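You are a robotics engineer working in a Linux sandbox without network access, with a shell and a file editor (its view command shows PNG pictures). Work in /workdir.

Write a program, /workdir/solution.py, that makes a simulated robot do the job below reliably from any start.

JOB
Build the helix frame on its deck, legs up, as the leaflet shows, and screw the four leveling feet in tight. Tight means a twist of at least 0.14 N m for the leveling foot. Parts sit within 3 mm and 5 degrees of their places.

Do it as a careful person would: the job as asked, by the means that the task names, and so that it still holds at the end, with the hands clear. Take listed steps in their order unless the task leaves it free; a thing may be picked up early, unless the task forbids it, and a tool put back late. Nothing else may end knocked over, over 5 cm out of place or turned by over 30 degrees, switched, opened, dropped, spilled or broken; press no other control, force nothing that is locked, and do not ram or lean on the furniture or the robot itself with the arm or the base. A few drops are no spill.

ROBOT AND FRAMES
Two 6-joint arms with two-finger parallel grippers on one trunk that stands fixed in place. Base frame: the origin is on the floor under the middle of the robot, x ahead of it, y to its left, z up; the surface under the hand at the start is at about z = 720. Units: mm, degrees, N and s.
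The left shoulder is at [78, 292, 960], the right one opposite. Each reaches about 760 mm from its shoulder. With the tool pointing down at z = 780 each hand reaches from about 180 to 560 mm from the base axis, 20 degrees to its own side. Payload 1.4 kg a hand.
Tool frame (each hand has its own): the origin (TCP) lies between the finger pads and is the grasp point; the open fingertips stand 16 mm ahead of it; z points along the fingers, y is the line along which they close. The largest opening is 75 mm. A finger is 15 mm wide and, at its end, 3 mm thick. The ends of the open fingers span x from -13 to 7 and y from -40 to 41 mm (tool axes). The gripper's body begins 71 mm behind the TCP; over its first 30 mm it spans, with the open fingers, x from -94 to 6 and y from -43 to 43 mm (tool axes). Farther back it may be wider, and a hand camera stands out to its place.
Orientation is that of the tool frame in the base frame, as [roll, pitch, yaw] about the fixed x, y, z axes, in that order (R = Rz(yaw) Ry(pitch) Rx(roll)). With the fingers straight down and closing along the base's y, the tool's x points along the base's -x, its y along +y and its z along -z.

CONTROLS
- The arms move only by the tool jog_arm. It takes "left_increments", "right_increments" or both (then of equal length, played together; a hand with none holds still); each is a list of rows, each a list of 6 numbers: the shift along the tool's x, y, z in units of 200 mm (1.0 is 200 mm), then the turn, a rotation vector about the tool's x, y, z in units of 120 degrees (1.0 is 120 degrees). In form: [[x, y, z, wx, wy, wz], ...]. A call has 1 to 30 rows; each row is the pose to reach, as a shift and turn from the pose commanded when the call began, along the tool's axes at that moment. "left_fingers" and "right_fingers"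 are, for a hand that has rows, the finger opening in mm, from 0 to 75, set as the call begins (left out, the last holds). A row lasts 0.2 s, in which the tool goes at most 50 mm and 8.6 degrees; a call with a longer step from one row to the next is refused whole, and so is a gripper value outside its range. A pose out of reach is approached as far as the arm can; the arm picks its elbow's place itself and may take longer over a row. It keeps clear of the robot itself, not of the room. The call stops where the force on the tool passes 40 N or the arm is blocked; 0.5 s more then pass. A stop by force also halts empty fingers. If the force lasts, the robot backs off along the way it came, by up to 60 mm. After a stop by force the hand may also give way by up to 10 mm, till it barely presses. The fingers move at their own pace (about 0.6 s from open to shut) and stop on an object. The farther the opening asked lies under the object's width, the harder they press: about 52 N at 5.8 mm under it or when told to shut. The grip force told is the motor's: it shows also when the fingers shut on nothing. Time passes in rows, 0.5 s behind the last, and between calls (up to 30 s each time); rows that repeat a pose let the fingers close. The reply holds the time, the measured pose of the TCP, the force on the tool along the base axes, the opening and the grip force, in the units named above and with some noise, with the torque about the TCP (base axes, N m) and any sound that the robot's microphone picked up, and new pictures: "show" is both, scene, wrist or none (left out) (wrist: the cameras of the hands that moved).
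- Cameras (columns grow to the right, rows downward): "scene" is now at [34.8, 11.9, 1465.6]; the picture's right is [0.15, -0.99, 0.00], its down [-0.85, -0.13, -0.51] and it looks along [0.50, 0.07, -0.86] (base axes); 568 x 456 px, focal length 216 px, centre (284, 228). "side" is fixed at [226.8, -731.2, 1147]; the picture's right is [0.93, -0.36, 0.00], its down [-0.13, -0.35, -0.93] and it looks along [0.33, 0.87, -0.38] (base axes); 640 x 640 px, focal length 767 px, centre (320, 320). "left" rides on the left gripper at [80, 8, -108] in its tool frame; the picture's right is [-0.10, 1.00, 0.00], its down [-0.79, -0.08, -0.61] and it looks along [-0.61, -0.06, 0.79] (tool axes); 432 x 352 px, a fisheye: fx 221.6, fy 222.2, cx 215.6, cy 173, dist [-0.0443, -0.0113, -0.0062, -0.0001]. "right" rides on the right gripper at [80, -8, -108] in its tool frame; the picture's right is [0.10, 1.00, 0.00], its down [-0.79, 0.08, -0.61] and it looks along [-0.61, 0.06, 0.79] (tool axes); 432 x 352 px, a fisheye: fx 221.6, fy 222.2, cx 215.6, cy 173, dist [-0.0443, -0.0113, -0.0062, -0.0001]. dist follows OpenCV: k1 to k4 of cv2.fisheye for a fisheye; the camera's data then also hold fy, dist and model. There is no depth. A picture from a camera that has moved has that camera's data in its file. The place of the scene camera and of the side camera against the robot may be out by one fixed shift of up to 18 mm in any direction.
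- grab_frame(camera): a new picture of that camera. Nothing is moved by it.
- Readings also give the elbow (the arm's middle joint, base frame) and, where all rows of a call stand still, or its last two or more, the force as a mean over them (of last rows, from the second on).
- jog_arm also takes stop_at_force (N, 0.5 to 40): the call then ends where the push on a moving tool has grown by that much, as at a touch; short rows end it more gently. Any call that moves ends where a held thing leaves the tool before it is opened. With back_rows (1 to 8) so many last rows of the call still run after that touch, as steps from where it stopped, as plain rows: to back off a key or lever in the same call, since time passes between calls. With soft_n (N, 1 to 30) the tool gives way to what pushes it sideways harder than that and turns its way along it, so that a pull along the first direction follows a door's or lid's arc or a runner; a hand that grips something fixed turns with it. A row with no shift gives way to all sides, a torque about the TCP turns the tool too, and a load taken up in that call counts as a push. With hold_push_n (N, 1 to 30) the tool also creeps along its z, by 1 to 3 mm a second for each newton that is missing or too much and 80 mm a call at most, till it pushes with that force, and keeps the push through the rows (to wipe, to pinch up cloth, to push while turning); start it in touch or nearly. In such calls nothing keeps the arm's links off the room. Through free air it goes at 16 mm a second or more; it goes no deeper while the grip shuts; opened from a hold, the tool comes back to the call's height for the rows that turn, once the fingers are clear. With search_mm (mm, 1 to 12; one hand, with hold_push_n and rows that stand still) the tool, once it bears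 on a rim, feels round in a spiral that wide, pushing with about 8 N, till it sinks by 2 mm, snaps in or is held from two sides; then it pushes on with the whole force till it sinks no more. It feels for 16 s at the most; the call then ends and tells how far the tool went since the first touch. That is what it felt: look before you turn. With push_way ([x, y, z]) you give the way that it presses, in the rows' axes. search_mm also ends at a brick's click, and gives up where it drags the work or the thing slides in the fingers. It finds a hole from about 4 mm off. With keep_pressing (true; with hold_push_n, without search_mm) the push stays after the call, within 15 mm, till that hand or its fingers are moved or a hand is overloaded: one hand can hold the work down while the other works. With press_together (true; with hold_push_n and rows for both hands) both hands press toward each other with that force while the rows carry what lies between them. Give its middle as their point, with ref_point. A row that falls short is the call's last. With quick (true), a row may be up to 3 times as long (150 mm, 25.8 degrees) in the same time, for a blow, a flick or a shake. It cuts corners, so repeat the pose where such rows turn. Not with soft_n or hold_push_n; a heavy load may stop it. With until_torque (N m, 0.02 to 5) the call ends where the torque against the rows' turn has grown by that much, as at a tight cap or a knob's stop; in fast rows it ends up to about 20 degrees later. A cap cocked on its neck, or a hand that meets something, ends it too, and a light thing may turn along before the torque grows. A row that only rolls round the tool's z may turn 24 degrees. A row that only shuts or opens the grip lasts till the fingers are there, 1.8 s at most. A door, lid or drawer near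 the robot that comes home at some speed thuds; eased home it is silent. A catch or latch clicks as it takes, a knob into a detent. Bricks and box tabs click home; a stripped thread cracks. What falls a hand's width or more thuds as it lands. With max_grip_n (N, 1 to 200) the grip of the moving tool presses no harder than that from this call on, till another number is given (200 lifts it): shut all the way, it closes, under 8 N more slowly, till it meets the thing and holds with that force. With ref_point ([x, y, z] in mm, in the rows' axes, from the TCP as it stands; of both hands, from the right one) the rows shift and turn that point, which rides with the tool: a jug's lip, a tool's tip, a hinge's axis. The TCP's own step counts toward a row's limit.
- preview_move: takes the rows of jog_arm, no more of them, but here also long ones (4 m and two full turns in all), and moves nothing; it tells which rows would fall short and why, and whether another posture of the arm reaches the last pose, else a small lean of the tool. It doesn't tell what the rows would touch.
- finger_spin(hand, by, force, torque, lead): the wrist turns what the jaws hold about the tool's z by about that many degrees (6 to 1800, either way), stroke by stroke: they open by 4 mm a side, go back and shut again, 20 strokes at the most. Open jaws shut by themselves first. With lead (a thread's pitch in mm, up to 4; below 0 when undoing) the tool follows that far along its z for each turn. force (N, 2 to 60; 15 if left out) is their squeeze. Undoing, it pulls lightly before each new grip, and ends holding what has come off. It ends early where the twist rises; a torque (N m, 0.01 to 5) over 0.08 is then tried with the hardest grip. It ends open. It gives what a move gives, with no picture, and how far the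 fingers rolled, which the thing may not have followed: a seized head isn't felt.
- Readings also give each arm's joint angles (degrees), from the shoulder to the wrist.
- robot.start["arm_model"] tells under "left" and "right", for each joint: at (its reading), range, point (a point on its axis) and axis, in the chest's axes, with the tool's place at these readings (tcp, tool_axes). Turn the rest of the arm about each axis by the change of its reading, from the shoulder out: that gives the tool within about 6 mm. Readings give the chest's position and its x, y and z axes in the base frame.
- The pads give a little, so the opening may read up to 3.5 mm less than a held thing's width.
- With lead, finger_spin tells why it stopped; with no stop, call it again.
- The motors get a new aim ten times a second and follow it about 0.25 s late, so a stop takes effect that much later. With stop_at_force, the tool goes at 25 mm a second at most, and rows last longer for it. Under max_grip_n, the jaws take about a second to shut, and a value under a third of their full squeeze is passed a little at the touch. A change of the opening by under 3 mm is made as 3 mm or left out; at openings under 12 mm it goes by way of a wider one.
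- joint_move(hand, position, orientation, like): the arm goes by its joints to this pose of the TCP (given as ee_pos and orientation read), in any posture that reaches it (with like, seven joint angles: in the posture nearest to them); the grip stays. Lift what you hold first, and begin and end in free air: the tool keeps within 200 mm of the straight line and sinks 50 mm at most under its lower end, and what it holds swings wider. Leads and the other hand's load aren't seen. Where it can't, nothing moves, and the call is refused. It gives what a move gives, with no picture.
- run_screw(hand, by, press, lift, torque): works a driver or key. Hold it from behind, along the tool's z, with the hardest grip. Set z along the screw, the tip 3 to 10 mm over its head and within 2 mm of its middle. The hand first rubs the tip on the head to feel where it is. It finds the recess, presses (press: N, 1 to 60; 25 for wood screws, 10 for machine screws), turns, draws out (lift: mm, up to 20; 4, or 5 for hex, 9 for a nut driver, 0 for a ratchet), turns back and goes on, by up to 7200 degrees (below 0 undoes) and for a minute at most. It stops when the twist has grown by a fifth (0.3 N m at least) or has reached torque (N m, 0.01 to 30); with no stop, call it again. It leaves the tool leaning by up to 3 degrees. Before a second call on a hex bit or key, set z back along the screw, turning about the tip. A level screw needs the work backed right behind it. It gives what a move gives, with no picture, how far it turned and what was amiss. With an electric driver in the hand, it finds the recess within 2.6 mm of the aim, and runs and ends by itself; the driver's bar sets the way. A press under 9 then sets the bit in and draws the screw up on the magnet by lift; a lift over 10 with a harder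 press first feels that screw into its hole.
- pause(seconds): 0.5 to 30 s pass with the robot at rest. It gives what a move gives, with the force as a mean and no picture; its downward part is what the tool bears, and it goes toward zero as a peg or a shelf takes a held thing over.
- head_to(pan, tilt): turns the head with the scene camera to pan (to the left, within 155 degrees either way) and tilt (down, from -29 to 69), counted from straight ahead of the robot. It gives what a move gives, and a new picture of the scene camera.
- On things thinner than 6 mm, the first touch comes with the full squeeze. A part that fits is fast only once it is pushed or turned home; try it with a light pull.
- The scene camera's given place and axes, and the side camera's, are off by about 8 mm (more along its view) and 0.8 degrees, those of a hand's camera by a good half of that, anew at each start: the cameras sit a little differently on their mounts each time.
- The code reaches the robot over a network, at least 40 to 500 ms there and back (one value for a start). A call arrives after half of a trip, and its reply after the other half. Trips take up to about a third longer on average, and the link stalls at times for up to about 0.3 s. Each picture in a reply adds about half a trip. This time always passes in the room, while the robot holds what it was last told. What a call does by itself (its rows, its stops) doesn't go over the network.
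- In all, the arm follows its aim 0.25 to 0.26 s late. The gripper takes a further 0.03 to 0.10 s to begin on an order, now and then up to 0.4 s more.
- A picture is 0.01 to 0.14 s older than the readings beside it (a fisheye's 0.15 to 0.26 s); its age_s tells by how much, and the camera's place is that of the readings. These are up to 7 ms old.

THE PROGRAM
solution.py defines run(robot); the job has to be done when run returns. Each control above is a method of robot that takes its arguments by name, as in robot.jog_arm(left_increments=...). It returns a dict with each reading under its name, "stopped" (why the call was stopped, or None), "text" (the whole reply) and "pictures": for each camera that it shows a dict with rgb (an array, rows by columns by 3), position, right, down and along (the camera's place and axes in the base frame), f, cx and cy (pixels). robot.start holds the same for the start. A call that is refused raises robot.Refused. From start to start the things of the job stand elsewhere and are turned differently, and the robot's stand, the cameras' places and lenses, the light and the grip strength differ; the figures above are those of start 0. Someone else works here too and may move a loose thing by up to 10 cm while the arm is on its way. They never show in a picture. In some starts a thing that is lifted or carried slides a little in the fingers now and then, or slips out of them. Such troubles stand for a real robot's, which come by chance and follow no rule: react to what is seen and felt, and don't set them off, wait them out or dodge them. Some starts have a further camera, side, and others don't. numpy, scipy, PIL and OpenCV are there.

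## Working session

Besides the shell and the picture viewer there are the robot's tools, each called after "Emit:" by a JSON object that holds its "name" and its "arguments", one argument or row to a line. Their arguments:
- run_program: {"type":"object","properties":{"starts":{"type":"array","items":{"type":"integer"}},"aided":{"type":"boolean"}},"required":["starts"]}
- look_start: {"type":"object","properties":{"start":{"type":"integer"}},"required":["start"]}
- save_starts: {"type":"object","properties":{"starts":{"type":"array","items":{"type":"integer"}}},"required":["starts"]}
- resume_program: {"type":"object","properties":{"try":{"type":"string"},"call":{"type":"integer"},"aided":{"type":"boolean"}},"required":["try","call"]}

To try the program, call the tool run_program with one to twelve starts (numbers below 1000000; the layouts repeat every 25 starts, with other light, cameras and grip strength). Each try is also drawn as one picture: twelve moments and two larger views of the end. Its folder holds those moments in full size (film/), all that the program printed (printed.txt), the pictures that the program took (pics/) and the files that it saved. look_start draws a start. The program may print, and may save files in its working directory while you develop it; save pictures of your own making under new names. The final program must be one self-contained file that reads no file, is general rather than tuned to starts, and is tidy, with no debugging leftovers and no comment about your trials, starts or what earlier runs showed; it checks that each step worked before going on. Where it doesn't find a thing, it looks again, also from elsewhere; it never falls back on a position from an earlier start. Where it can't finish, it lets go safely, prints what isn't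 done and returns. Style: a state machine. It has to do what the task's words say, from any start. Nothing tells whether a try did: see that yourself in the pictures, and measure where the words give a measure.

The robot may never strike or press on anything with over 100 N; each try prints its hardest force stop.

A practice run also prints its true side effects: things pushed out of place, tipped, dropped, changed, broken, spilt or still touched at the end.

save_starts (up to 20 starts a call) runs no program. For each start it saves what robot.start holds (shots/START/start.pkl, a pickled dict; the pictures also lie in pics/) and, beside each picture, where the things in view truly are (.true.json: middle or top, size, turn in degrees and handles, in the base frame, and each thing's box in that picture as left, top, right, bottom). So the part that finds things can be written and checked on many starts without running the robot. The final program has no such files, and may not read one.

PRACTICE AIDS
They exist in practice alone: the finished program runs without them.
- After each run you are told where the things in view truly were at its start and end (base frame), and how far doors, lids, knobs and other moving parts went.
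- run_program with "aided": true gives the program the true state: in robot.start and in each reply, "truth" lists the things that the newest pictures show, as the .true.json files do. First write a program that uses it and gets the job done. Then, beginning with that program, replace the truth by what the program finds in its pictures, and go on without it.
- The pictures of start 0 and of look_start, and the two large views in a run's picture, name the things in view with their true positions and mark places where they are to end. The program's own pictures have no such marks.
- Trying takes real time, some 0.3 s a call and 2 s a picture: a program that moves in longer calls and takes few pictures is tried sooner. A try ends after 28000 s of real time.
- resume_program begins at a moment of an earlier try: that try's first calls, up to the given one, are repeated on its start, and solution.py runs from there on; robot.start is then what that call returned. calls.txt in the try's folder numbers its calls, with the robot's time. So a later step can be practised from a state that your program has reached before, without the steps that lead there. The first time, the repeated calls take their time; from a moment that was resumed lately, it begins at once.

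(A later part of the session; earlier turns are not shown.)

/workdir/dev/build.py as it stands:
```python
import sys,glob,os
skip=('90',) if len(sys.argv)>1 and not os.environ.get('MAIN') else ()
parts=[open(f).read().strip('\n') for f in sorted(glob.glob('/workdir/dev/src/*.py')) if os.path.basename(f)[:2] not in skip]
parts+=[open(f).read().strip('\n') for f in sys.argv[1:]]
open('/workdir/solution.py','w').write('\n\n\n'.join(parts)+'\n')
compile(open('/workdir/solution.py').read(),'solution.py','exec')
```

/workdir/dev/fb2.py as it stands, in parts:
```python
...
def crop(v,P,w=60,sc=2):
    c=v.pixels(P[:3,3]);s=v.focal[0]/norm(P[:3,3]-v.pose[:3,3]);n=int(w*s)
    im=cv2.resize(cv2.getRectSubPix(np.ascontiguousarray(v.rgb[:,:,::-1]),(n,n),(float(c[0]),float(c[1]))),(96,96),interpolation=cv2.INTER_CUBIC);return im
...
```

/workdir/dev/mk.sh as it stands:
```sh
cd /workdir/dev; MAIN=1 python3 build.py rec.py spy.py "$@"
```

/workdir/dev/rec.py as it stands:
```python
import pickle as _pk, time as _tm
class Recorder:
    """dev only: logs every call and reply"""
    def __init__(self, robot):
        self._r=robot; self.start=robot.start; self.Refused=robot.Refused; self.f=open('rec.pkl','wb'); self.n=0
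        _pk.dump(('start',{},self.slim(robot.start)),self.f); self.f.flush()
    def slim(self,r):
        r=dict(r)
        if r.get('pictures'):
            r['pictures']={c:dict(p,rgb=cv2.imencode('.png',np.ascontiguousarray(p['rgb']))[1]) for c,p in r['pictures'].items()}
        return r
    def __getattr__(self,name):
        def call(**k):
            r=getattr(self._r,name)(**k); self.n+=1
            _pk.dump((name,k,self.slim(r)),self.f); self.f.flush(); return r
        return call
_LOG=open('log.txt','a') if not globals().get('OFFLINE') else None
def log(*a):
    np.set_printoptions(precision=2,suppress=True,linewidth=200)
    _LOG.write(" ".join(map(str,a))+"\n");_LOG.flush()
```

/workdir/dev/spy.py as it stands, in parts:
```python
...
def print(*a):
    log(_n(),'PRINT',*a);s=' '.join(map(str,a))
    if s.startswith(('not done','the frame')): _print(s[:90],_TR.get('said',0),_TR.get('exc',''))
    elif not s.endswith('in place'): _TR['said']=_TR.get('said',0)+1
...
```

Emit:
{"name": "run_program", "arguments": {
  "starts": [227,228,231,232,236,237,239,241,243,244,248,249],
  "aided": false
}}

```text
start 227: the program ran to its end; ended at 1452 s after 557 calls; force stops 0; side effects: none; picture: runs/026_start227/film.png
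truly, at the start (base frame, mm): frame deck middle [375.0, -62.0, 740.0], turned -178.0 degrees; long joist middle [379.0, 237.0, 751.0], turned 3.0 degrees; cross joist middle [372.0, 362.0, 755.0], turned 3.0 degrees; long joist middle [382.0, 195.0, 751.0], turned 3.0 degrees; cross joist middle [375.0, 320.0, 755.0], turned 3.0 degrees; long joist middle [384.0, 153.0, 751.0], turned 3.0 degrees; cross joist middle [377.0, 278.0, 755.0], turned 3.0 degrees; frame leg middle [247.0, -393.0, 776.0], turned -103.0 degrees; frame leg middle [315.0, -408.0, 776.0], turned -103.0 degrees; frame leg middle [384.0, -424.0, 776.0], turned -103.0 degrees; frame leg middle [452.0, -439.0, 776.0], turned -103.0 degrees; leveling foot middle [274.0, -257.0, 739.0], turned 176.0 degrees; leveling foot middle [332.0, -358.0, 739.0], turned 28.0 degrees; leveling foot middle [465.0, -376.0, 741.0], turned -23.0 degrees; leveling foot middle [419.0, -271.0, 733.0], turned -7.0 degrees; joist rack middle [378.0, 258.0, 734.0], turned -87.0 degrees
truly, at the end (base frame, mm): frame deck middle [375.0, -62.0, 740.0], turned -178.0 degrees; long joist middle [372.0, 43.0, 745.0], turned 2.0 degrees; cross joist middle [375.0, -62.0, 749.0], turned -88.0 degrees; long joist middle [375.0, -62.0, 745.0], turned 2.0 degrees; cross joist middle [240.0, -66.0, 749.0], turned -88.0 degrees; long joist middle [379.0, -167.0, 745.0], turned 2.0 degrees; cross joist middle [511.0, -59.0, 749.0], turned -88.0 degrees; frame leg middle [260.0, -154.0, 779.0], turned -88.0 degrees; frame leg middle [254.0, 22.0, 779.0], turned -91.0 degrees; frame leg middle [496.0, -147.0, 779.0], turned -91.0 degrees; frame leg middle [490.0, 29.0, 779.0], turned 2.0 degrees; leveling foot middle [490.0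, 29.0, 830.0], turned 161.0 degrees; leveling foot middle [254.0, 22.0, 830.0], turned -64.0 degrees; leveling foot middle [260.0, -154.0, 830.0], turned -79.0 degrees; leveling foot middle [496.0, -147.0, 830.0], turned 80.0 degrees; leg rack middle [360.0, -367.0, 731.0], turned -103.0 degrees
long joist 1 is in place
long joist 2 is in place
long joist 3 is in place
cross joist 3 is in place
cross joist 2 is in place
cross joist 1 is in place
leg 4 is in place
leg 1 is in place
leg 2 is in place
leg 3 is in place
foot 1 is in place
foot 4 is in place
foot 2 is in place
foot 3 is in place
the frame is built and its feet are tight

start 228: the program ran to its end; ended at 1697 s after 620 calls; force stops 0; side effects: none; picture: runs/026_start228/film.png
truly, at the start (base frame, mm): frame deck middle [549.0, -114.0, 740.0], turned -92.0 degrees; long joist middle [562.0, 187.0, 751.0], turned 0.0 degrees; cross joist middle [562.0, 313.0, 755.0], turned 0.0 degrees; long joist middle [562.0, 145.0, 751.0], turned 0.0 degrees; cross joist middle [562.0, 271.0, 755.0], turned 0.0 degrees; long joist middle [562.0, 103.0, 751.0], turned 0.0 degrees; cross joist middle [562.0, 229.0, 755.0], turned 0.0 degrees; frame leg middle [412.0, -460.0, 776.0], turned -91.0 degrees; frame leg middle [482.0, -461.0, 776.0], turned -91.0 degrees; frame leg middle [552.0, -462.0, 776.0], turned -91.0 degrees; frame leg middle [622.0, -463.0, 776.0], turned -91.0 degrees; leveling foot middle [519.0, -412.0, 739.0], turned 90.0 degrees; leveling foot middle [428.0, -403.0, 739.0], turned -19.0 degrees; leveling foot middle [616.0, -323.0, 739.0], turned -128.0 degrees; leveling foot middle [602.0, -402.0, 739.0], turned -102.0 degrees; leg rack middle [518.0,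 -411.0, 731.0], turned -91.0 degrees
truly, at the end (base frame, mm): frame deck middle [416.0, -118.0, 740.0], turned -94.0 degrees; long joist middle [312.0, -110.0, 745.0], turned -94.0 degrees; cross joist middle [426.0, 17.0, 749.0], turned -4.0 degrees; long joist middle [416.0, -118.0, 745.0], turned -94.0 degrees; cross joist middle [416.0, -118.0, 749.0], turned -4.0 degrees; long joist middle [521.0, -126.0, 745.0], turned -94.0 degrees; cross joist middle [406.0, -253.0, 749.0], turned -5.0 degrees; frame leg middle [495.0, -243.0, 779.0], turned 176.0 degrees; frame leg middle [320.0, -229.0, 779.0], turned 174.0 degrees; frame leg middle [513.0, -7.0, 779.0], turned -95.0 degrees; frame leg middle [337.0, 7.0, 779.0], turned -7.0 degrees; leveling foot middle [320.0, -229.0, 830.0], turned -5.0 degrees; leveling foot middle [337.0, 7.0, 830.0], turned -101.0 degrees; leveling foot middle [495.0, -243.0, 830.0], turned -131.0 degrees; leveling foot middle [513.0, -7.0, 830.0], turned 13.0 degrees; leg rack middle [518.0, -411.0, 731.0], turned -91.0 degrees
long joist 1 is in place
long joist 2 is in place
long joist 3 is in place
cross joist 1 is in place
cross joist 2 is in place
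cross joist 3 is in place
leg 3 is in place
leg 2 is in place
leg 4 is in place
leg 1 is in place
foot 1 is in place
foot 3 is in place
foot 2 is in place
foot 4 is in place
the frame is built and its feet are tight

start 231: the program ran to its end; ended at 691 s after 222 calls; force stops 0; side effects: none; picture: runs/026_start231/film.png
truly, at the start (base frame, mm): frame deck middle [447.0, 3.0, 740.0], turned -91.0 degrees; long joist middle [433.0, 293.0, 751.0], turned 1.0 degrees; cross joist middle [431.0, 419.0, 755.0], turned 1.0 degrees; long joist middle [434.0, 251.0, 751.0], turned 1.0 degrees; cross joist middle [432.0, 377.0, 755.0], turned 1.0 degrees; long joist middle [435.0, 209.0, 751.0], turned 1.0 degrees; cross joist middle [433.0, 335.0, 755.0], turned 1.0 degrees; frame leg middle [311.0, -347.0, 776.0], turned -91.0 degrees; frame leg middle [381.0, -348.0, 776.0], turned -91.0 degrees; frame leg middle [451.0, -350.0, 776.0], turned -91.0 degrees; frame leg middle [521.0, -352.0, 776.0], turned -91.0 degrees; leveling foot middle [331.0, -297.0, 739.0], turned -134.0 degrees; leveling foot middle [324.0, -202.0, 739.0], turned 55.0 degrees; leveling foot middle [538.0, -193.0, 733.0], turned -175.0 degrees; leveling foot middle [485.0, -208.0, 739.0], turned 142.0 degrees; leg rack middle [418.0, -299.0, 731.0], turned -91.0 degrees
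truly, at the end (base frame, mm): frame deck middle [352.0, 3.0, 740.0], turned -91.0 degrees; long joist middle [247.0, 4.0, 745.0], turned -91.0 degrees; cross joist middle [354.0, 137.0, 749.0], turned -1.0 degrees; long joist middle [352.0, 2.0, 745.0], turned -91.0 degrees; cross joist middle [352.0, 3.0, 749.0], turned -1.0 degrees; long joist middle [457.0, 1.0, 745.0], turned -91.0 degrees; cross joist middle [432.0, 336.0, 755.0], turned 1.0 degrees; frame leg middle [311.0, -347.0, 776.0], turned -91.0 degrees; frame leg middle [381.0, -348.0, 776.0], turned -91.0 degrees; frame leg middle [451.0, -350.0, 776.0], turned -91.0 degrees; frame leg middle [521.0, -352.0, 776.0], turned -91.0 degrees; leveling foot middle [331.0, -297.0, 739.0], turned -134.0 degrees; leveling foot middle [324.0, -202.0, 739.0], turned 55.0 degrees; leveling foot middle [538.0, -193.0, 733.0], turned -175.0 degrees; leveling foot middle [485.0, -208.0, 739.0], turned 142.0 degrees; joist rack middle [433.0, 314.0, 734.0], turned -89.0 degrees
long joist 3 is in place
long joist 1 is in place
long joist 2 is in place
the cross joist has slipped out of the fingers
cross joist 2 is in place
cross joist 3 is in place
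no cross joist can be taken
no cross joist can be taken
no cross joist can be taken
no cross joist can be taken
not done: 1 x cross joist, 4 x leg, 4 x foot

start 232: the program ran to its end; ended at 1690 s after 613 calls; force stops 0; side effects: none; picture: runs/026_start232/film.png
truly, at the start (base frame, mm): frame deck middle [519.0, -44.0, 740.0], turned -88.0 degrees; long joist middle [524.0, 269.0, 751.0], turned -1.0 degrees; cross joist middle [526.0, 395.0, 755.0], turned -1.0 degrees; long joist middle [523.0, 227.0, 751.0], turned -1.0 degrees; cross joist middle [525.0, 353.0, 755.0], turned -1.0 degrees; long joist middle [522.0, 185.0, 751.0], turned -1.0 degrees; cross joist middle [525.0, 311.0, 755.0], turned -1.0 degrees; frame leg middle [365.0, -405.0, 776.0], turned -90.0 degrees; frame leg middle [435.0, -405.0, 776.0], turned -90.0 degrees; frame leg middle [505.0, -405.0, 776.0], turned -90.0 degrees; frame leg middle [575.0, -405.0, 776.0], turned -90.0 degrees; leveling foot middle [433.0, -360.0, 739.0], turned 123.0 degrees; leveling foot middle [367.0, -282.0, 737.0], turned 177.0 degrees; leveling foot middle [495.0, -332.0, 739.0], turned -84.0 degrees; leveling foot middle [555.0, -273.0, 739.0], turned -56.0 degrees; leg rack middle [470.0, -355.0, 731.0], turned -90.0 degrees
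truly, at the end (base frame, mm): frame deck middle [380.0, -53.0, 740.0], turned -90.0 degrees; long joist middle [485.0, -53.0, 745.0], turned -91.0 degrees; cross joist middle [381.0, -53.0, 749.0], turned 0.0 degrees; long joist middle [380.0, -53.0, 745.0], turned -91.0 degrees; cross joist middle [380.0, -188.0, 749.0], turned 0.0 degrees; long joist middle [275.0, -52.0, 745.0], turned -91.0 degrees; cross joist middle [382.0, 83.0, 749.0], turned 0.0 degrees; frame leg middle [293.0, 65.0, 779.0], turned -91.0 degrees; frame leg middle [292.0, -171.0, 779.0], turned -91.0 degrees; frame leg middle [468.0, -172.0, 779.0], turned 179.0 degrees; frame leg middle [470.0, 64.0, 779.0], turned -92.0 degrees; leveling foot middle [292.0, -171.0, 830.0], turned 61.0 degrees; leveling foot middle [470.0, 64.0, 830.0], turned -111.0 degrees; leveling foot middle [293.0, 65.0, 830.0], turned -158.0 degrees; leveling foot middle [468.0, -172.0, 830.0], turned -116.0 degrees; leg rack middle [470.0, -355.0, 731.0], turned -90.0 degrees
long joist 3 is in place
long joist 1 is in place
long joist 2 is in place
cross joist 3 is in place
cross joist 2 is in place
cross joist 1 is in place
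leg 2 is in place
leg 1 is in place
leg 3 is in place
leg 4 is in place
foot 1 is in place
foot 3 is in place
foot 4 is in place
foot 2 is in place
the frame is built and its feet are tight

start 236: the program ran to its end; ended at 1953 s after 676 calls; force stops 0; side effects: none; picture: runs/026_start236/film.png
truly, at the start (base frame, mm): frame deck middle [472.0, -101.0, 740.0], turned -89.0 degrees; long joist middle [470.0, 198.0, 751.0], turned -1.0 degrees; cross joist middle [473.0, 324.0, 755.0], turned -1.0 degrees; long joist middle [470.0, 156.0, 751.0], turned -1.0 degrees; cross joist middle [472.0, 282.0, 755.0], turned -1.0 degrees; long joist middle [469.0, 114.0, 751.0], turned -1.0 degrees; cross joist middle [471.0, 240.0, 755.0], turned -1.0 degrees; frame leg middle [298.0, -476.0, 776.0], turned -80.0 degrees; frame leg middle [367.0, -465.0, 776.0], turned -80.0 degrees; frame leg middle [436.0, -453.0, 776.0], turned -80.0 degrees; frame leg middle [505.0, -441.0, 776.0], turned -80.0 degrees; leveling foot middle [341.0, -397.0, 739.0], turned -88.0 degrees; leveling foot middle [402.0, -328.0, 739.0], turned 158.0 degrees; leveling foot middle [330.0, -314.0, 733.0], turned 178.0 degrees; leveling foot middle [476.0, -399.0, 739.0], turned 79.0 degrees; joist rack middle [471.0, 219.0, 734.0], turned -91.0 degrees
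truly, at the end (base frame, mm): frame deck middle [357.0, -100.0, 740.0], turned -89.0 degrees; long joist middle [462.0, -98.0, 745.0], turned -89.0 degrees; cross joist middle [354.0, 36.0, 749.0], turned 1.0 degrees; long joist middle [357.0, -100.0, 745.0], turned -89.0 degrees; cross joist middle [359.0, -235.0, 749.0], turned 1.0 degrees; long joist middle [252.0, -101.0, 745.0], turned -89.0 degrees; cross joist middle [357.0, -100.0, 749.0], turned 1.0 degrees; frame leg middle [267.0, 17.0, 779.0], turned -92.0 degrees; frame leg middle [444.0, 19.0, 779.0], turned -89.0 degrees; frame leg middle [271.0, -219.0, 779.0], turned -91.0 degrees; frame leg middle [447.0, -217.0, 779.0], turned 1.0 degrees; leveling foot middle [326.0, -83.0, 740.0], turned -93.0 degrees; leveling foot middle [444.0, 19.0, 830.0], turned 30.0 degrees; leveling foot middle [267.0, 17.0, 830.0], turned 167.0 degrees; leveling foot middle [271.0, -219.0, 830.0], turned 142.0 degrees; leg rack middle [393.0, -409.0, 731.0], turned -80.0 degrees
long joist 3 is in place
long joist 2 is in place
long joist 1 is in place
cross joist 3 is in place
cross joist 1 is in place
cross joist 2 is in place
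leg 2 is in place
leg 1 is in place
leg 3 is in place
leg 4 is in place
foot 2 is in place
the foot is not where it was
the foot didn't go home
the foot didn't go home
foot 3 is in place
the foot didn't go home
foot 1 is in place
no foot can be taken
no foot can be taken
no foot can be taken
no foot can be taken
not done: 1 x foot

start 237: the program ran to its end; ended at 1683 s after 598 calls; force stops 0; side effects: none; picture: runs/026_start237/film.png
truly, at the start (base frame, mm): frame deck middle [490.0, 0.0, 740.0], turned -90.0 degrees; long joist middle [490.0, 320.0, 751.0], turned -10.0 degrees; cross joist middle [512.0, 445.0, 755.0], turned -10.0 degrees; long joist middle [483.0, 279.0, 751.0], turned -10.0 degrees; cross joist middle [505.0, 403.0, 755.0], turned -10.0 degrees; long joist middle [475.0, 238.0, 751.0], turned -10.0 degrees; cross joist middle [497.0, 362.0, 755.0], turned -10.0 degrees; frame leg middle [393.0, -366.0, 776.0], turned -83.0 degrees; frame leg middle [462.0, -357.0, 776.0], turned -83.0 degrees; frame leg middle [532.0, -348.0, 776.0], turned -83.0 degrees; frame leg middle [601.0, -340.0, 776.0], turned -83.0 degrees; leveling foot middle [380.0, -266.0, 743.0], turned -83.0 degrees; leveling foot middle [433.0, -293.0, 739.0], turned -149.0 degrees; leveling foot middle [552.0, -293.0, 739.0], turned -161.0 degrees; leveling foot middle [468.0, -198.0, 733.0], turned 12.0 degrees; leg rack middle [491.0, -303.0, 731.0], turned -83.0 degrees
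truly, at the end (base frame, mm): frame deck middle [369.0, -1.0, 740.0], turned -91.0 degrees; long joist middle [474.0, -4.0, 745.0], turned -91.0 degrees; cross joist middle [366.0, -137.0, 749.0], turned -1.0 degrees; long joist middle [369.0, -2.0, 745.0], turned -91.0 degrees; cross joist middle [369.0, -1.0, 749.0], turned -1.0 degrees; long joist middle [264.0, 1.0, 745.0], turned -91.0 degrees; cross joist middle [371.0, 133.0, 749.0], turned -1.0 degrees; frame leg middle [459.0, 115.0, 779.0], turned -2.0 degrees; frame leg middle [278.0, -118.0, 779.0], turned -91.0 degrees; frame leg middle [454.0, -122.0, 779.0], turned 176.0 degrees; frame leg middle [283.0, 119.0, 779.0], turned -2.0 degrees; leveling foot middle [283.0, 119.0, 830.0], turned 73.0 degrees; leveling foot middle [459.0, 115.0, 830.0], turned 157.0 degrees; leveling foot middle [454.0, -122.0, 830.0], turned 22.0 degrees; leveling foot middle [278.0, -118.0, 830.0], turned 124.0 degrees; joist rack middle [494.0, 341.0, 734.0], turned -100.0 degrees
the long joist lies otherwise in the fingers than thought
long joist 3 is in place
the long joist lies otherwise in the fingers than thought
the long joist didn't go home
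the long joist didn't go home
the long joist lies otherwise in the fingers than thought
long joist 1 is in place
long joist 2 is in place
cross joist 3 is in place
cross joist 1 is in place
cross joist 2 is in place
leg 2 is in place
leg 1 is in place
leg 3 is in place
leg 4 is in place
foot 2 is in place
foot 1 is in place
foot 3 is in place
foot 4 is in place
the frame is built and its feet are tight

start 239: the program ran to its end; ended at 1638 s after 551 calls; force stops 0; side effects: none; picture: runs/026_start239/film.png
truly, at the start (base frame, mm): frame deck middle [499.0, 12.0, 740.0], turned -92.0 degrees; long joist middle [468.0, 302.0, 751.0], turned 0.0 degrees; cross joist middle [467.0, 428.0, 755.0], turned 0.0 degrees; long joist middle [468.0, 260.0, 751.0], turned 0.0 degrees; cross joist middle [467.0, 386.0, 755.0], turned 0.0 degrees; long joist middle [468.0, 218.0, 751.0], turned 0.0 degrees; cross joist middle [467.0, 344.0, 755.0], turned 0.0 degrees; frame leg middle [341.0, -371.0, 776.0], turned -82.0 degrees; frame leg middle [411.0, -361.0, 776.0], turned -82.0 degrees; frame leg middle [480.0, -351.0, 776.0], turned -82.0 degrees; frame leg middle [549.0, -341.0, 776.0], turned -82.0 degrees; leveling foot middle [362.0, -313.0, 741.0], turned -170.0 degrees; leveling foot middle [449.0, -206.0, 739.0], turned 116.0 degrees; leveling foot middle [375.0, -223.0, 739.0], turned 36.0 degrees; leveling foot middle [498.0, -295.0, 739.0], turned 17.0 degrees; leg rack middle [438.0, -307.0, 731.0], turned -82.0 degrees
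truly, at the end (base frame, mm): frame deck middle [367.0, 14.0, 740.0], turned -91.0 degrees; long joist middle [262.0, 16.0, 745.0], turned -92.0 degrees; cross joist middle [363.0, -122.0, 749.0], turned -1.0 degrees; long joist middle [367.0, 13.0, 745.0], turned -92.0 degrees; cross joist middle [371.0, 148.0, 749.0], turned -1.0 degrees; long joist middle [472.0, 11.0, 745.0], turned -92.0 degrees; cross joist middle [367.0, 14.0, 749.0], turned -1.0 degrees; frame leg middle [452.0, -107.0, 779.0], turned -92.0 degrees; frame leg middle [276.0, -102.0, 779.0], turned -94.0 degrees; frame leg middle [458.0, 130.0, 779.0], turned 88.0 degrees; frame leg middle [282.0, 134.0, 779.0], turned -2.0 degrees; leveling foot middle [458.0, 130.0, 830.0], turned -16.0 degrees; leveling foot middle [276.0, -102.0, 830.0], turned -151.0 degrees; leveling foot middle [282.0, 134.0, 830.0], turned -19.0 degrees; leveling foot middle [452.0, -107.0, 830.0], turned -158.0 degrees; leg rack middle [438.0, -307.0, 731.0], turned -82.0 degrees
long joist 1 is in place
long joist 2 is in place
the long joist lies otherwise in the fingers than thought
long joist 3 is in place
cross joist 1 is in place
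cross joist 2 is in place
cross joist 3 is in place
leg 3 is in place
leg 4 is in place
leg 1 is in place
leg 2 is in place
foot 3 is in place
foot 4 is in place
foot 1 is in place
foot 2 is in place
the frame is built and its feet are tight

start 241: the program ran to its end; ended at 1599 s after 573 calls; force stops 0; side effects: none; picture: runs/026_start241/film.png
truly, at the start (base frame, mm): frame deck middle [480.0, -8.0, 740.0], turned -91.0 degrees; long joist middle [460.0, 299.0, 751.0], turned -5.0 degrees; cross joist middle [470.0, 424.0, 755.0], turned -5.0 degrees; long joist middle [456.0, 257.0, 751.0], turned -5.0 degrees; cross joist middle [467.0, 383.0, 755.0], turned -5.0 degrees; long joist middle [453.0, 215.0, 751.0], turned -5.0 degrees; cross joist middle [463.0, 341.0, 755.0], turned -5.0 degrees; frame leg middle [324.0, -348.0, 776.0], turned -95.0 degrees; frame leg middle [394.0, -354.0, 776.0], turned -95.0 degrees; frame leg middle [463.0, -360.0, 776.0], turned -95.0 degrees; frame leg middle [533.0, -366.0, 776.0], turned -95.0 degrees; leveling foot middle [471.0, -297.0, 741.0], turned -175.0 degrees; leveling foot middle [415.0, -227.0, 739.0], turned 83.0 degrees; leveling foot middle [491.0, -186.0, 735.0], turned -147.0 degrees; leveling foot middle [409.0, -300.0, 739.0], turned -40.0 degrees; joist rack middle [461.0, 320.0, 734.0], turned -95.0 degrees
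truly, at the end (base frame, mm): frame deck middle [378.0, 13.0, 740.0], turned -92.0 degrees; long joist middle [273.0, 17.0, 745.0], turned -92.0 degrees; cross joist middle [383.0, 148.0, 749.0], turned -3.0 degrees; long joist middle [378.0, 12.0, 745.0], turned -92.0 degrees; cross joist middle [378.0, 13.0, 749.0], turned -2.0 degrees; long joist middle [483.0, 8.0, 745.0], turned -92.0 degrees; cross joist middle [373.0, -123.0, 749.0], turned -2.0 degrees; frame leg middle [462.0, -110.0, 779.0], turned -94.0 degrees; frame leg middle [471.0, 127.0, 779.0], turned -3.0 degrees; frame leg middle [285.0, -102.0, 779.0], turned -92.0 degrees; frame leg middle [295.0, 135.0, 779.0], turned -5.0 degrees; leveling foot middle [285.0, -102.0, 830.0], turned -31.0 degrees; leveling foot middle [295.0, 135.0, 830.0], turned 23.0 degrees; leveling foot middle [471.0, 127.0, 830.0], turned 74.0 degrees; leveling foot middle [462.0, -110.0, 830.0], turned -84.0 degrees; leg rack middle [432.0, -307.0, 731.0], turned -95.0 degrees
long joist 1 is in place
long joist 2 is in place
long joist 3 is in place
cross joist 1 is in place
cross joist 2 is in place
cross joist 3 is in place
leg 3 is in place
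leg 4 is in place
leg 1 is in place
leg 2 is in place
foot 3 is in place
foot 2 is in place
foot 4 is in place
the foot didn't go home
foot 1 is in place
the frame is built and its feet are tight

start 243: the program ran to its end; ended at 1383 s after 534 calls; force stops 0; side effects: none; picture: runs/026_start243/film.png
truly, at the start (base frame, mm): frame deck middle [390.0, 50.0, 740.0], turned -90.0 degrees; long joist middle [371.0, 360.0, 751.0], turned -5.0 degrees; cross joist middle [382.0, 485.0, 755.0], turned -5.0 degrees; long joist middle [368.0, 318.0, 751.0], turned -5.0 degrees; cross joist middle [378.0, 443.0, 755.0], turned -5.0 degrees; long joist middle [364.0, 276.0, 751.0], turned -5.0 degrees; cross joist middle [375.0, 401.0, 755.0], turned -5.0 degrees; frame leg middle [279.0, -315.0, 776.0], turned -87.0 degrees; frame leg middle [349.0, -312.0, 776.0], turned -87.0 degrees; frame leg middle [419.0, -308.0, 776.0], turned -87.0 degrees; frame leg middle [488.0, -305.0, 776.0], turned -87.0 degrees; leveling foot middle [276.0, -245.0, 739.0], turned -72.0 degrees; leveling foot middle [408.0, -155.0, 733.0], turned 29.0 degrees; leveling foot middle [364.0, -265.0, 739.0], turned -28.0 degrees; leveling foot middle [479.0, -178.0, 739.0], turned 138.0 degrees; leg rack middle [381.0, -260.0, 731.0], turned -87.0 degrees
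truly, at the end (base frame, mm): frame deck middle [350.0, 50.0, 740.0], turned -90.0 degrees; long joist middle [245.0, 50.0, 745.0], turned -90.0 degrees; cross joist middle [350.0, 185.0, 749.0], turned 0.0 degrees; long joist middle [350.0, 49.0, 745.0], turned -90.0 degrees; cross joist middle [351.0, 50.0, 749.0], turned 0.0 degrees; long joist middle [455.0, 49.0, 745.0], turned -90.0 degrees; cross joist middle [351.0, -86.0, 749.0], turned 0.0 degrees; frame leg middle [438.0, -69.0, 779.0], turned -91.0 degrees; frame leg middle [262.0, -68.0, 779.0], turned -89.0 degrees; frame leg middle [262.0, 169.0, 779.0], turned -2.0 degrees; frame leg middle [439.0, 167.0, 779.0], turned 90.0 degrees; leveling foot middle [262.0, 169.0, 830.0], turned -31.0 degrees; leveling foot middle [439.0, 167.0, 830.0], turned 71.0 degrees; leveling foot middle [438.0, -69.0, 830.0], turned 89.0 degrees; leveling foot middle [262.0, -68.0, 830.0], turned -119.0 degrees; joist rack middle [373.0, 380.0, 734.0], turned -95.0 degrees
long joist 3 is in place
long joist 1 is in place
long joist 2 is in place
cross joist 1 is in place
cross joist 2 is in place
cross joist 3 is in place
leg 3 is in place
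leg 4 is in place
leg 1 is in place
leg 2 is in place
foot 2 is in place
foot 3 is in place
foot 4 is in place
foot 1 is in place
the frame is built and its feet are tight

start 244: the program ran to its end; ended at 1753 s after 589 calls; force stops 0; side effects: none; picture: runs/026_start244/film.png
truly, at the start (base frame, mm): frame deck middle [478.0, -45.0, 740.0], turned -92.0 degrees; long joist middle [463.0, 246.0, 751.0], turned 0.0 degrees; cross joist middle [464.0, 372.0, 755.0], turned 0.0 degrees; long joist middle [462.0, 204.0, 751.0], turned 0.0 degrees; cross joist middle [463.0, 330.0, 755.0], turned 0.0 degrees; long joist middle [462.0, 162.0, 751.0], turned 0.0 degrees; cross joist middle [463.0, 288.0, 755.0], turned 0.0 degrees; frame leg middle [406.0, -416.0, 776.0], turned -91.0 degrees; frame leg middle [476.0, -418.0, 776.0], turned -91.0 degrees; frame leg middle [546.0, -420.0, 776.0], turned -91.0 degrees; frame leg middle [616.0, -422.0, 776.0], turned -91.0 degrees; leveling foot middle [409.0, -316.0, 743.0], turned -91.0 degrees; leveling foot middle [563.0, -344.0, 737.0], turned 148.0 degrees; leveling foot middle [400.0, -260.0, 733.0], turned 44.0 degrees; leveling foot middle [470.0, -341.0, 737.0], turned 160.0 degrees; joist rack middle [463.0, 267.0, 734.0], turned -90.0 degrees
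truly, at the end (base frame, mm): frame deck middle [377.0, -47.0, 740.0], turned -94.0 degrees; long joist middle [272.0, -39.0, 745.0], turned -94.0 degrees; cross joist middle [387.0, 88.0, 749.0], turned -4.0 degrees; long joist middle [377.0, -47.0, 745.0], turned -94.0 degrees; cross joist middle [377.0, -47.0, 749.0], turned -4.0 degrees; long joist middle [482.0, -55.0, 745.0], turned -94.0 degrees; cross joist middle [367.0, -182.0, 749.0], turned -4.0 degrees; frame leg middle [456.0, -171.0, 779.0], turned -95.0 degrees; frame leg middle [280.0, -158.0, 779.0], turned -96.0 degrees; frame leg middle [298.0, 78.0, 779.0], turned 175.0 degrees; frame leg middle [474.0, 65.0, 779.0], turned -4.0 degrees; leveling foot middle [456.0, -171.0, 830.0], turned -64.0 degrees; leveling foot middle [474.0, 65.0, 830.0], turned -79.0 degrees; leveling foot middle [280.0, -158.0, 830.0], turned 69.0 degrees; leveling foot middle [298.0, 78.0, 830.0], turned 20.0 degrees; joist rack middle [463.0, 267.0, 734.0], turned -90.0 degrees
long joist 1 is in place
long joist 2 is in place
long joist 3 is in place
cross joist 1 is in place
cross joist 2 is in place
cross joist 3 is in place
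leg 3 is in place
leg 1 is in place
leg 2 is in place
leg 4 is in place
foot 4 is in place
the foot lies otherwise in the fingers than thought
the foot lies otherwise in the fingers than thought
foot 3 is in place
foot 1 is in place
foot 2 is in place
the frame is built and its feet are tight

start 248: the program ran to its end; ended at 1615 s after 561 calls; force stops 0; side effects: none; picture: runs/026_start248/film.png
truly, at the start (base frame, mm): frame deck middle [461.0, 52.0, 740.0], turned -89.0 degrees; long joist middle [448.0, 371.0, 751.0], turned 7.0 degrees; cross joist middle [433.0, 496.0, 755.0], turned 7.0 degrees; long joist middle [453.0, 329.0, 751.0], turned 7.0 degrees; cross joist middle [438.0, 454.0, 755.0], turned 7.0 degrees; long joist middle [458.0, 287.0, 751.0], turned 7.0 degrees; cross joist middle [443.0, 412.0, 755.0], turned 7.0 degrees; frame leg middle [315.0, -305.0, 776.0], turned -90.0 degrees; frame leg middle [385.0, -305.0, 776.0], turned -90.0 degrees; frame leg middle [455.0, -305.0, 776.0], turned -90.0 degrees; frame leg middle [525.0, -305.0, 776.0], turned -90.0 degrees; leveling foot middle [325.0, -176.0, 739.0], turned -112.0 degrees; leveling foot middle [478.0, -229.0, 737.0], turned 16.0 degrees; leveling foot middle [457.0, -127.0, 736.0], turned 84.0 degrees; leveling foot middle [550.0, -180.0, 737.0], turned -108.0 degrees; leg rack middle [420.0, -255.0, 731.0], turned -90.0 degrees
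truly, at the end (base frame, mm): frame deck middle [357.0, 84.0, 740.0], turned -89.0 degrees; long joist middle [462.0, 86.0, 745.0], turned -89.0 degrees; cross joist middle [359.0, -52.0, 749.0], turned 1.0 degrees; long joist middle [357.0, 84.0, 745.0], turned -89.0 degrees; cross joist middle [357.0, 84.0, 749.0], turned 1.0 degrees; long joist middle [252.0, 82.0, 745.0], turned -89.0 degrees; cross joist middle [355.0, 219.0, 749.0], turned 1.0 degrees; frame leg middle [267.0, 201.0, 779.0], turned -89.0 degrees; frame leg middle [443.0, 203.0, 779.0], turned -89.0 degrees; frame leg middle [271.0, -36.0, 779.0], turned -92.0 degrees; frame leg middle [447.0, -32.0, 779.0], turned -89.0 degrees; leveling foot middle [271.0, -36.0, 830.0], turned 171.0 degrees; leveling foot middle [447.0, -32.0, 830.0], turned 83.0 degrees; leveling foot middle [267.0, 201.0, 830.0], turned 63.0 degrees; leveling foot middle [443.0, 203.0, 830.0], turned -104.0 degrees; joist rack middle [446.0, 392.0, 734.0], turned -83.0 degrees
long joist 1 is in place
long joist 2 is in place
long joist 3 is in place
cross joist 3 is in place
cross joist 1 is in place
cross joist 2 is in place
leg 2 is in place
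the leg lies otherwise in the fingers than thought
leg 1 is in place
leg 4 is in place
leg 3 is in place
foot 1 is in place
foot 2 is in place
foot 4 is in place
foot 3 is in place
the frame is built and its feet are tight

start 249: the program ran to its end; ended at 1590 s after 569 calls; force stops 0; side effects: none; picture: runs/026_start249/film.png
truly, at the start (base frame, mm): frame deck middle [492.0, -150.0, 740.0], turned -90.0 degrees; long joist middle [498.0, 173.0, 751.0], turned 11.0 degrees; cross joist middle [473.0, 297.0, 755.0], turned 11.0 degrees; long joist middle [506.0, 132.0, 751.0], turned 11.0 degrees; cross joist middle [481.0, 256.0, 755.0], turned 11.0 degrees; long joist middle [514.0, 91.0, 751.0], turned 11.0 degrees; cross joist middle [489.0, 214.0, 755.0], turned 11.0 degrees; frame leg middle [372.0, -529.0, 776.0], turned -83.0 degrees; frame leg middle [442.0, -520.0, 776.0], turned -83.0 degrees; frame leg middle [511.0, -512.0, 776.0], turned -83.0 degrees; frame leg middle [581.0, -503.0, 776.0], turned -83.0 degrees; leveling foot middle [376.0, -481.0, 739.0], turned -90.0 degrees; leveling foot middle [361.0, -429.0, 743.0], turned -103.0 degrees; leveling foot middle [498.0, -467.0, 739.0], turned -100.0 degrees; leveling foot middle [557.0, -349.0, 733.0], turned -96.0 degrees; joist rack middle [493.0, 194.0, 734.0], turned -79.0 degrees
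truly, at the end (base frame, mm): frame deck middle [378.0, -150.0, 740.0], turned -91.0 degrees; long joist middle [273.0, -148.0, 745.0], turned -91.0 degrees; cross joist middle [377.0, -286.0, 749.0], turned -1.0 degrees; long joist middle [378.0, -150.0, 745.0], turned -91.0 degrees; cross joist middle [380.0, -15.0, 749.0], turned -1.0 degrees; long joist middle [483.0, -152.0, 745.0], turned 89.0 degrees; cross joist middle [379.0, -150.0, 749.0], turned -1.0 degrees; frame leg middle [292.0, -30.0, 779.0], turned -91.0 degrees; frame leg middle [289.0, -267.0, 779.0], turned -91.0 degrees; frame leg middle [468.0, -33.0, 779.0], turned -1.0 degrees; frame leg middle [465.0, -270.0, 779.0], turned -92.0 degrees; leveling foot middle [468.0, -33.0, 830.0], turned 37.0 degrees; leveling foot middle [289.0, -267.0, 830.0], turned -96.0 degrees; leveling foot middle [292.0, -30.0, 830.0], turned -4.0 degrees; leveling foot middle [465.0, -270.0, 830.0], turned -150.0 degrees; leg rack middle [470.0, -466.0, 731.0], turned -83.0 degrees
long joist 3 is in place
long joist 2 is in place
long joist 1 is in place
cross joist 3 is in place
cross joist 2 is in place
cross joist 1 is in place
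leg 4 is in place
leg 2 is in place
leg 1 is in place
leg 3 is in place
foot 1 is in place
foot 3 is in place
foot 2 is in place
foot 4 is in place
the frame is built and its feet are tight
```

View /workdir/runs/026_start231/film.png

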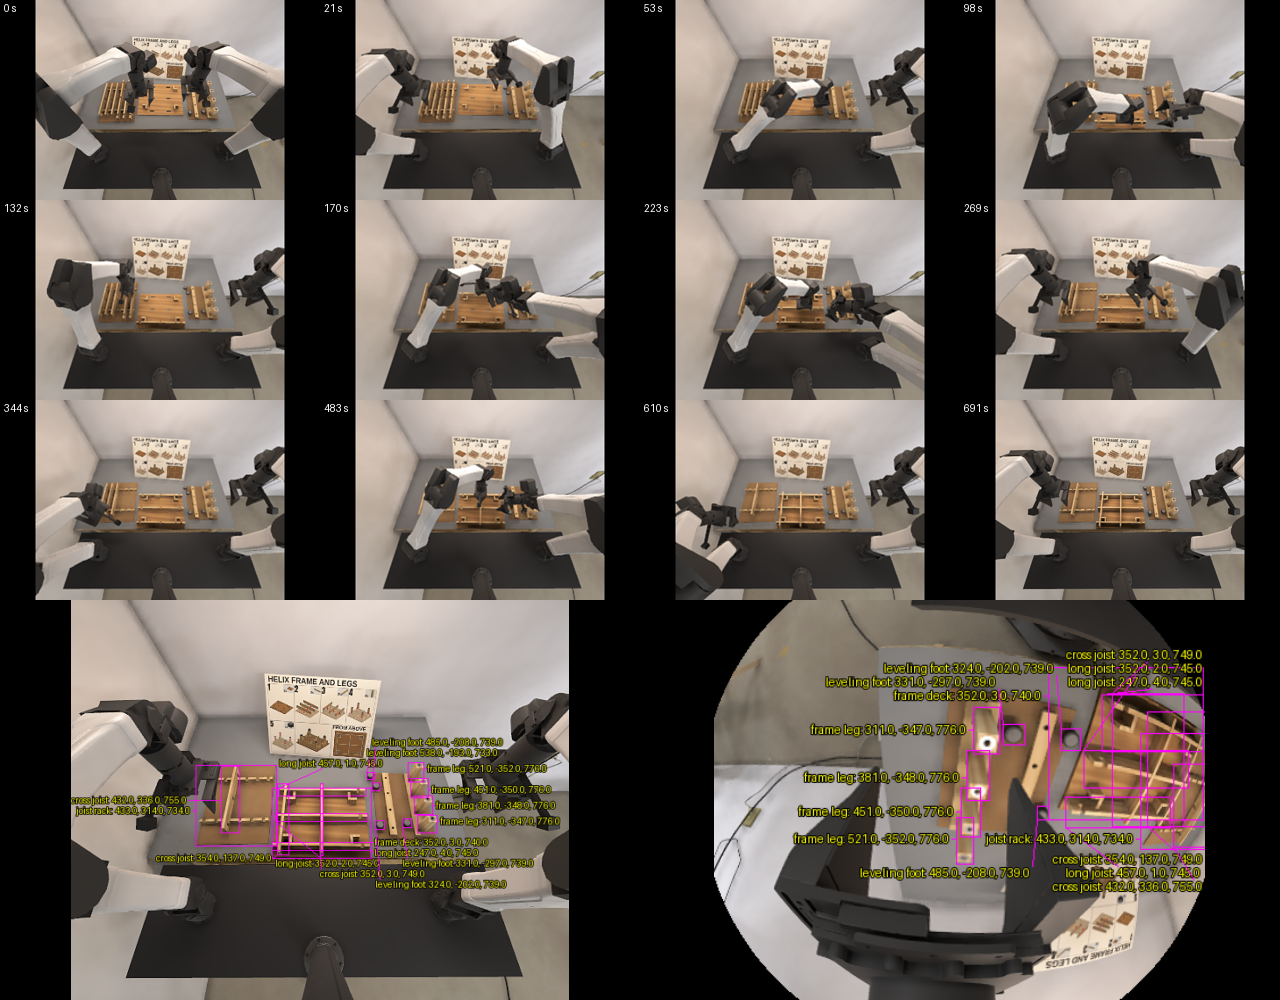

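```bash
cd /workdir/runs/026_start231; ls . pics | head -20; ls pics | wc -l; cut -c1-130 calls.txt | sed -n 95,222p | awk '{print $1,$2,$3,$4,$5}' | tr '\n' ';' | cut -c1-3500
```

```text
.:
calls.txt
film
film.png
pics
printed.txt
solution.py

pics:
000_left.json
000_left.png
000_right.json
000_right.png
000_scene.json
000_scene.png
000_side.json
000_side.png
002_left.json
002_left.png
004_right.json
286
95 263.6 s jog_arm ;96 265.8 s jog_arm ;97 268.6 s jog_arm ;98 269.4 s joint_move ;99 269.5 s grab_frame ;100 272.6 s jog_arm ;101 274.7 s jog_arm ;102 277.3 s jog_arm ;103 281.3 s jog_arm ;104 285.9 s jog_arm ;105 288.5 s jog_arm ;106 295.1 s jog_arm ;107 297.9 s jog_arm ;108 301.1 s jog_arm ;109 310.4 s jog_arm ;110 313.2 s jog_arm ;111 316.1 s jog_arm ;112 326.6 s jog_arm ;113 329.0 s jog_arm ;114 331.8 s jog_arm ;115 335.7 s jog_arm ;116 340.7 s jog_arm ;117 344.2 s jog_arm ;118 346.5 s jog_arm ;119 354.4 s jog_arm ;120 357.0 s jog_arm ;121 359.9 s jog_arm ;122 363.8 s jog_arm ;123 366.9 s jog_arm ;124 370.6 s jog_arm ;125 375.5 s jog_arm ;126 379.6 s jog_arm ;127 383.9 s jog_arm ;128 392.1 s jog_arm ;129 394.9 s jog_arm ;130 397.5 s jog_arm ;131 399.7 s jog_arm ;132 403.6 s jog_arm ;133 405.9 s jog_arm ;134 409.6 s jog_arm ;135 413.6 s jog_arm ;136 417.7 s jog_arm ;137 421.3 s jog_arm ;138 424.8 s jog_arm ;139 428.5 s jog_arm ;140 432.8 s jog_arm ;141 437.1 s jog_arm ;142 440.8 s jog_arm ;143 444.7 s jog_arm ;144 448.2 s jog_arm ;145 458.2 s jog_arm ;146 464.5 s jog_arm ;147 466.3 s jog_arm ;148 469.7 s jog_arm ;149 473.6 s jog_arm ;150 477.4 s jog_arm ;151 477.7 s grab_frame ;152 483.2 s jog_arm ;153 483.4 s grab_frame ;154 486.9 s jog_arm ;155 493.3 s jog_arm ;156 495.7 s jog_arm ;157 499.0 s jog_arm ;158 501.9 s jog_arm ;159 502.0 s grab_frame ;160 502.1 s grab_frame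 ;161 504.0 s jog_arm ;162 505.4 s jog_arm ;163 508.4 s jog_arm ;164 508.6 s grab_frame ;165 513.3 s jog_arm ;166 516.5 s jog_arm ;167 522.5 s jog_arm ;168 526.0 s jog_arm ;169 527.4 s jog_arm ;170 531.0 s jog_arm ;171 534.6 s jog_arm ;172 538.5 s jog_arm ;173 538.9 s grab_frame ;174 544.3 s jog_arm ;175 544.5 s grab_frame ;176 547.9 s jog_arm ;177 550.7 s jog_arm ;178 554.0 s jog_arm ;179 556.4 s jog_arm ;180 556.5 s grab_frame ;181 556.6 s grab_frame ;182 558.5 s jog_arm ;183 559.9 s jog_arm ;184 562.9 s jog_arm ;185 563.1 s grab_frame ;186 567.8 s jog_arm ;187 570.1 s jog_arm ;188 572.3 s jog_arm ;189 576.2 s jog_arm ;190 580.4 s jog_arm ;191 582.1 s jog_arm ;192 586.6 s jog_arm ;193 589.3 s jog_arm ;194 594.0 s jog_arm ;195 597.5 s jog_arm ;196 601.3 s jog_arm ;197 604.2 s jog_arm ;198 610.0 s jog_arm ;199 614.0 s jog_arm ;200 617.5 s jog_arm ;201 621.3 s jog_arm ;202 624.2 s jog_arm ;203 628.5 s jog_arm ;204 637.0 s jog_arm ;205 637.1 s grab_frame ;206 643.3 s jog_arm ;207 645.7 s jog_arm ;208 647.9 s jog_arm ;209 650.6 s jog_arm ;210 653.7 s jog_arm ;211 653.8 s grab_frame ;212 662.2 s jog_arm ;213 664.4 s jog_arm ;214 668.4 s jog_arm ;215 671.1 s jog_arm ;216 674.1 s jog_arm ;217 674.2 s grab_frame ;218 680.7 s jog_arm ;219 683.0 s jog_arm ;220 685.6 s jog_arm ;221 688.0 s jog_arm ;222 690.6 s jog_arm ;
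```

```bash
cd /workdir/runs/026_start236; python3 - <<'E'
from PIL import Image
im=Image.open('film.png');print(im.size);im.crop((0,600,1280,1000)).save('/tmp/a.png')
E
ls pics | grep png | tail -75 | tr '\n' ' '; cat /workdir/dev/src/64_wood.py
```

```text
(1280, 1000)
570_left.png 571_right.png 572_left.png 575_right.png 576_left.png 580_right.png 581_left.png 584_left.png 586_left.png 592_left.png 598_left.png 603_left.png 609_left.png 615_left.png 623_left.png 632_left.png 646_left.png 648_left.png 650_right.png 651_right.png 653_left.png 655_right.png 657_left.png 659_right.png 661_left.png 663_right.png 664_right.png 665_right.png 666_right.png 668_left.png 670_right.png 672_right.png 674_left.png 676_right.png 678_left.png 680_right.png 681_right.png 683_left.png 684_left.png 686_right.png 687_right.png 688_right.png 690_right.png 691_right.png 692_right.png 693_right.png 694_right.png 696_right.png 698_right.png 700_left.png 702_right.png 703_right.png 705_left.png 707_right.png 709_left.png 711_right.png 712_right.png 714_left.png 715_left.png 717_right.png 718_right.png 719_right.png 720_right.png 723_scene.png 724_left.png 725_left.png 727_right.png 729_scene.png 730_left.png 731_left.png 733_right.png 735_scene.png 736_left.png 737_left.png 739_right.png # ---------------------------------------------------------------- finding a stray joist or leg

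def stray_wood(world, part, views):
    """Copies of these views that show the odds for pale wood where no other is known to be. That tells its colours."""
    blocks = [carry(world.pose(item), block) for item in world.items if item is not part and not item.lost and item.kind != "foot"
              for block in item.shape.blocks if np.ptp(block[:, 2]) > 10 or item.kind == "long joist"]
    pieces = [np.vstack(ends) for block in blocks for ends in itertools.pairwise(np.linspace(block[:4], block[4:], 9))]
    counts, strays = collections.defaultdict(lambda: np.zeros((2, 32, 32, 16))), [copy.copy(view) for view in views]
    for view in strays:
        known = np.zeros(view.open.shape, np.uint8)
        for piece in pieces:
            if (carry(inv(view.pose), piece)[:, 2] > 0).all():
                cv2.fillConvexPoly(known, cv2.convexHull(np.rint(view.pixels(piece)).astype(np.int32)), 1)
        red, green, blue = np.log(view.image + 6).transpose(2, 0, 1)
        view.tones = np.clip([50 * (red - green) + 6, 22 * (red - blue) + 4, 6 * green - 18], 0, [[[31]], [[31]], [[15]]]).astype(int)
        spots = view.on_level(np.indices(known.shape)[::-1].transpose(1, 2, 0), TABLE)
        view.usable = view.open & ~ndimage.binary_dilation(known, iterations=2) & (np.linalg.norm(spots - view.pose[:3, 3], axis=-1) < 520)
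        for count, mask in zip(counts[view.camera], (view.open & ndimage.binary_erosion(known, iterations=2), view.usable)):
            np.add.at(count, tuple(view.tones[:, mask]), 1)
    for view in strays:
        wood, rest = (ndimage.gaussian_filter(count, 0.7) / (count.sum() + 1) for count in counts[view.camera])
        odds = ((wood - rest - 5e-5) / (wood + rest + 5e-5))[tuple(view.tones)].astype(np.float32)
        view.odds = cv2.GaussianBlur(cv2.medianBlur(odds, 3), (0, 0), 0.7)
        view.image = np.dstack([100 + 14 * view.odds] * 3)
        view.odds = view.odds * view.usable
    return strays


def fit_wood(world, part, views, pose, sigma):
    """The pose near the given one at which a joist or leg best fits these views, its score and the weight of evidence."""
    eyes = [inv(view.pose) for view in views]
    others = [(item.shape, world.pose(item)) for item in world.items if item is not part and not item.lost]
    middle = shift(*part.shape.middle)

    def place(x):
        return pose @ middle @ twist(x) @ inv(middle)

    def layout(x):
        return [[(part.shape, eye @ place(x), 1.0), *((shape, eye @ at, 0.0) for shape, at in others)] for eye in eyes]

    fit = Fit(views, layout, sigma).search(reach=16, seeds=3)
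    share, amount = fit.support()
    return place(fit.x), 1.5 * share * min(1.0, amount / 60), sum((t.trust * t.good * t.quality).sum() for _, t in fit.traces)


def find_wood(world, part, views, relief, centre, radius, hints=()):
    """Poses and scores, best first, of a joist or leg that covers pale wood where none is known to be, near a point."""
    strays, rng, size = stray_wood(world, part, views), np.random.default_rng(0), np.ptp(part.shape.boxes[0], axis=0)
    along = size == size.max()
    body = np.stack(np.meshgrid(*[np.linspace(-0.42, 0.42, 1 + int(n ** 0.5 / 1.5)) * n for n in size]), -1).reshape(-1, 3)

    def odds(points):
        return np.array([view.sample(view.pixels(points), view.odds) for view in strays])

    def rate(poses):
        points = carry_all(poses, body)
        areas = [abs(lengthen(view.pose[:3, 3] - poses[:, :3, 3])[:, None] @ poses[:, :3, :3])[:, 0] @ (size.min() / size) for view in views]
        gaps = relief.above(points, -4)
        return (odds(points).mean(2) * areas).sum(0) - 0.03 * (gaps.min(1) - 8).clip(0) + 0.03 * gaps.clip(None, 0).mean(1)

    spots = np.r_[centre[:2], TABLE] + rng.uniform((-radius, -radius, 4), (radius, radius, 80), (60000, 3))
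    spots = spots[np.argsort(0.01 * abs(relief.above(spots) - 10) - odds(spots).sum(0))[:600]]
    starts = list(hints)
    for lie in (np.eye(4), turn(x=90)):
        poses = np.array([planar(*spot, yaw) @ lie for spot in spots for yaw in rng.uniform(0, 180, 5)])
        for scale, kept in ((1.0, 50), (1.0, 30), (0.6, 20), (0.4, 20), (0.25, 20), (0, 1)):
            poses = np.repeat(poses[np.argsort(-rate(poses))[:kept]], 30, axis=0)
            noise = rng.normal(size=(2, len(poses), 3)) * scale * (np.arange(len(poses)) % 30 > 0)[:, None]
            poses[:, :3, 3] += (poses[:, :3, :3] @ (noise[0] * (4 + size / 12))[..., None])[..., 0]
            poses[:, :3, :3] = poses[:, :3, :3] @ Rotation.from_rotvec(noise[1] * (8 / size.max() + 0.04 + 0.2 * along)).as_matrix()
        starts.append(poses[0] @ shift(*-part.shape.middle))
    found = [fit_wood(world, part, strays + views, start @ flip, np.r_[5, 5, 5, 3 + 9 * along])
             for start in starts for flip in (np.eye(4), part.shape.overturn)]
    return [entry[:2] for entry in sorted(found, key=lambda entry: -entry[2] * entry[1] ** 0.5)]
```

View /tmp/a.png

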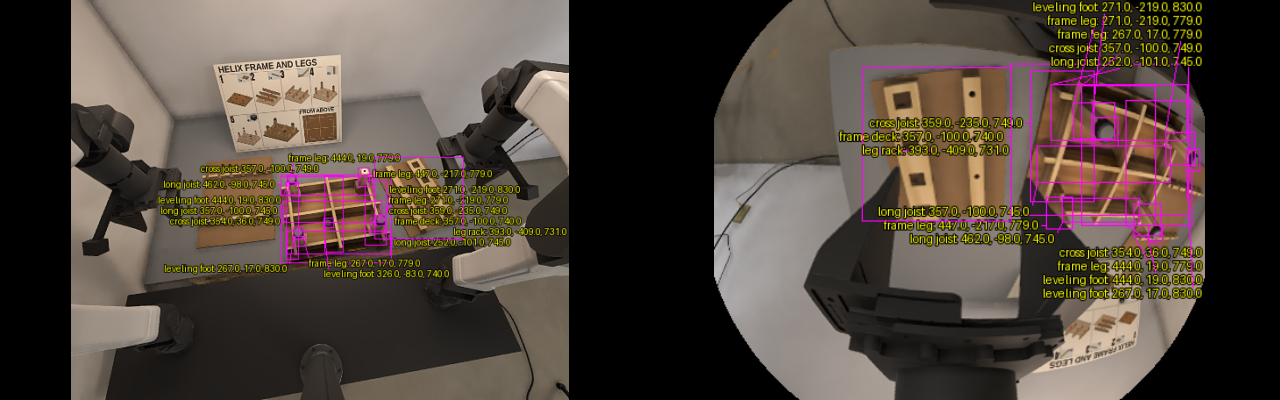

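```bash
cd /workdir/dev; sh mk.sh; sed -n '75,92p' ../runs/026_start231/calls.txt | cut -c1-150; cat ../runs/026_start231/pics/002_left.json | head -c 600
```

```text
75 219.2 s jog_arm
76 219.4 s grab_frame
77 222.9 s jog_arm
78 224.5 s jog_arm
79 224.6 s grab_frame
80 224.8 s grab_frame
81 226.6 s jog_arm
82 228.2 s jog_arm
83 231.2 s jog_arm
84 231.4 s grab_frame
85 235.6 s jog_arm
86 239.0 s jog_arm
87 245.0 s jog_arm
88 246.5 s jog_arm
89 248.5 s jog_arm
90 251.1 s jog_arm
91 253.5 s jog_arm
92 254.3 s joint_move
{"position": [189.9, 317.3, 1089.1], "right": [0.095, 0.9955, 0.0069], "down": [0.7863, -0.0793, 0.6127], "along": [0.6105, -0.0528, -0.7903], "f": 221.6, "cx": 215.6, "cy": 173.0, "fy": 222.2, "dist": [-0.0443, -0.0113, -0.0062, -0.0001], "model": "fisheye", "age_s": 0.207}
```

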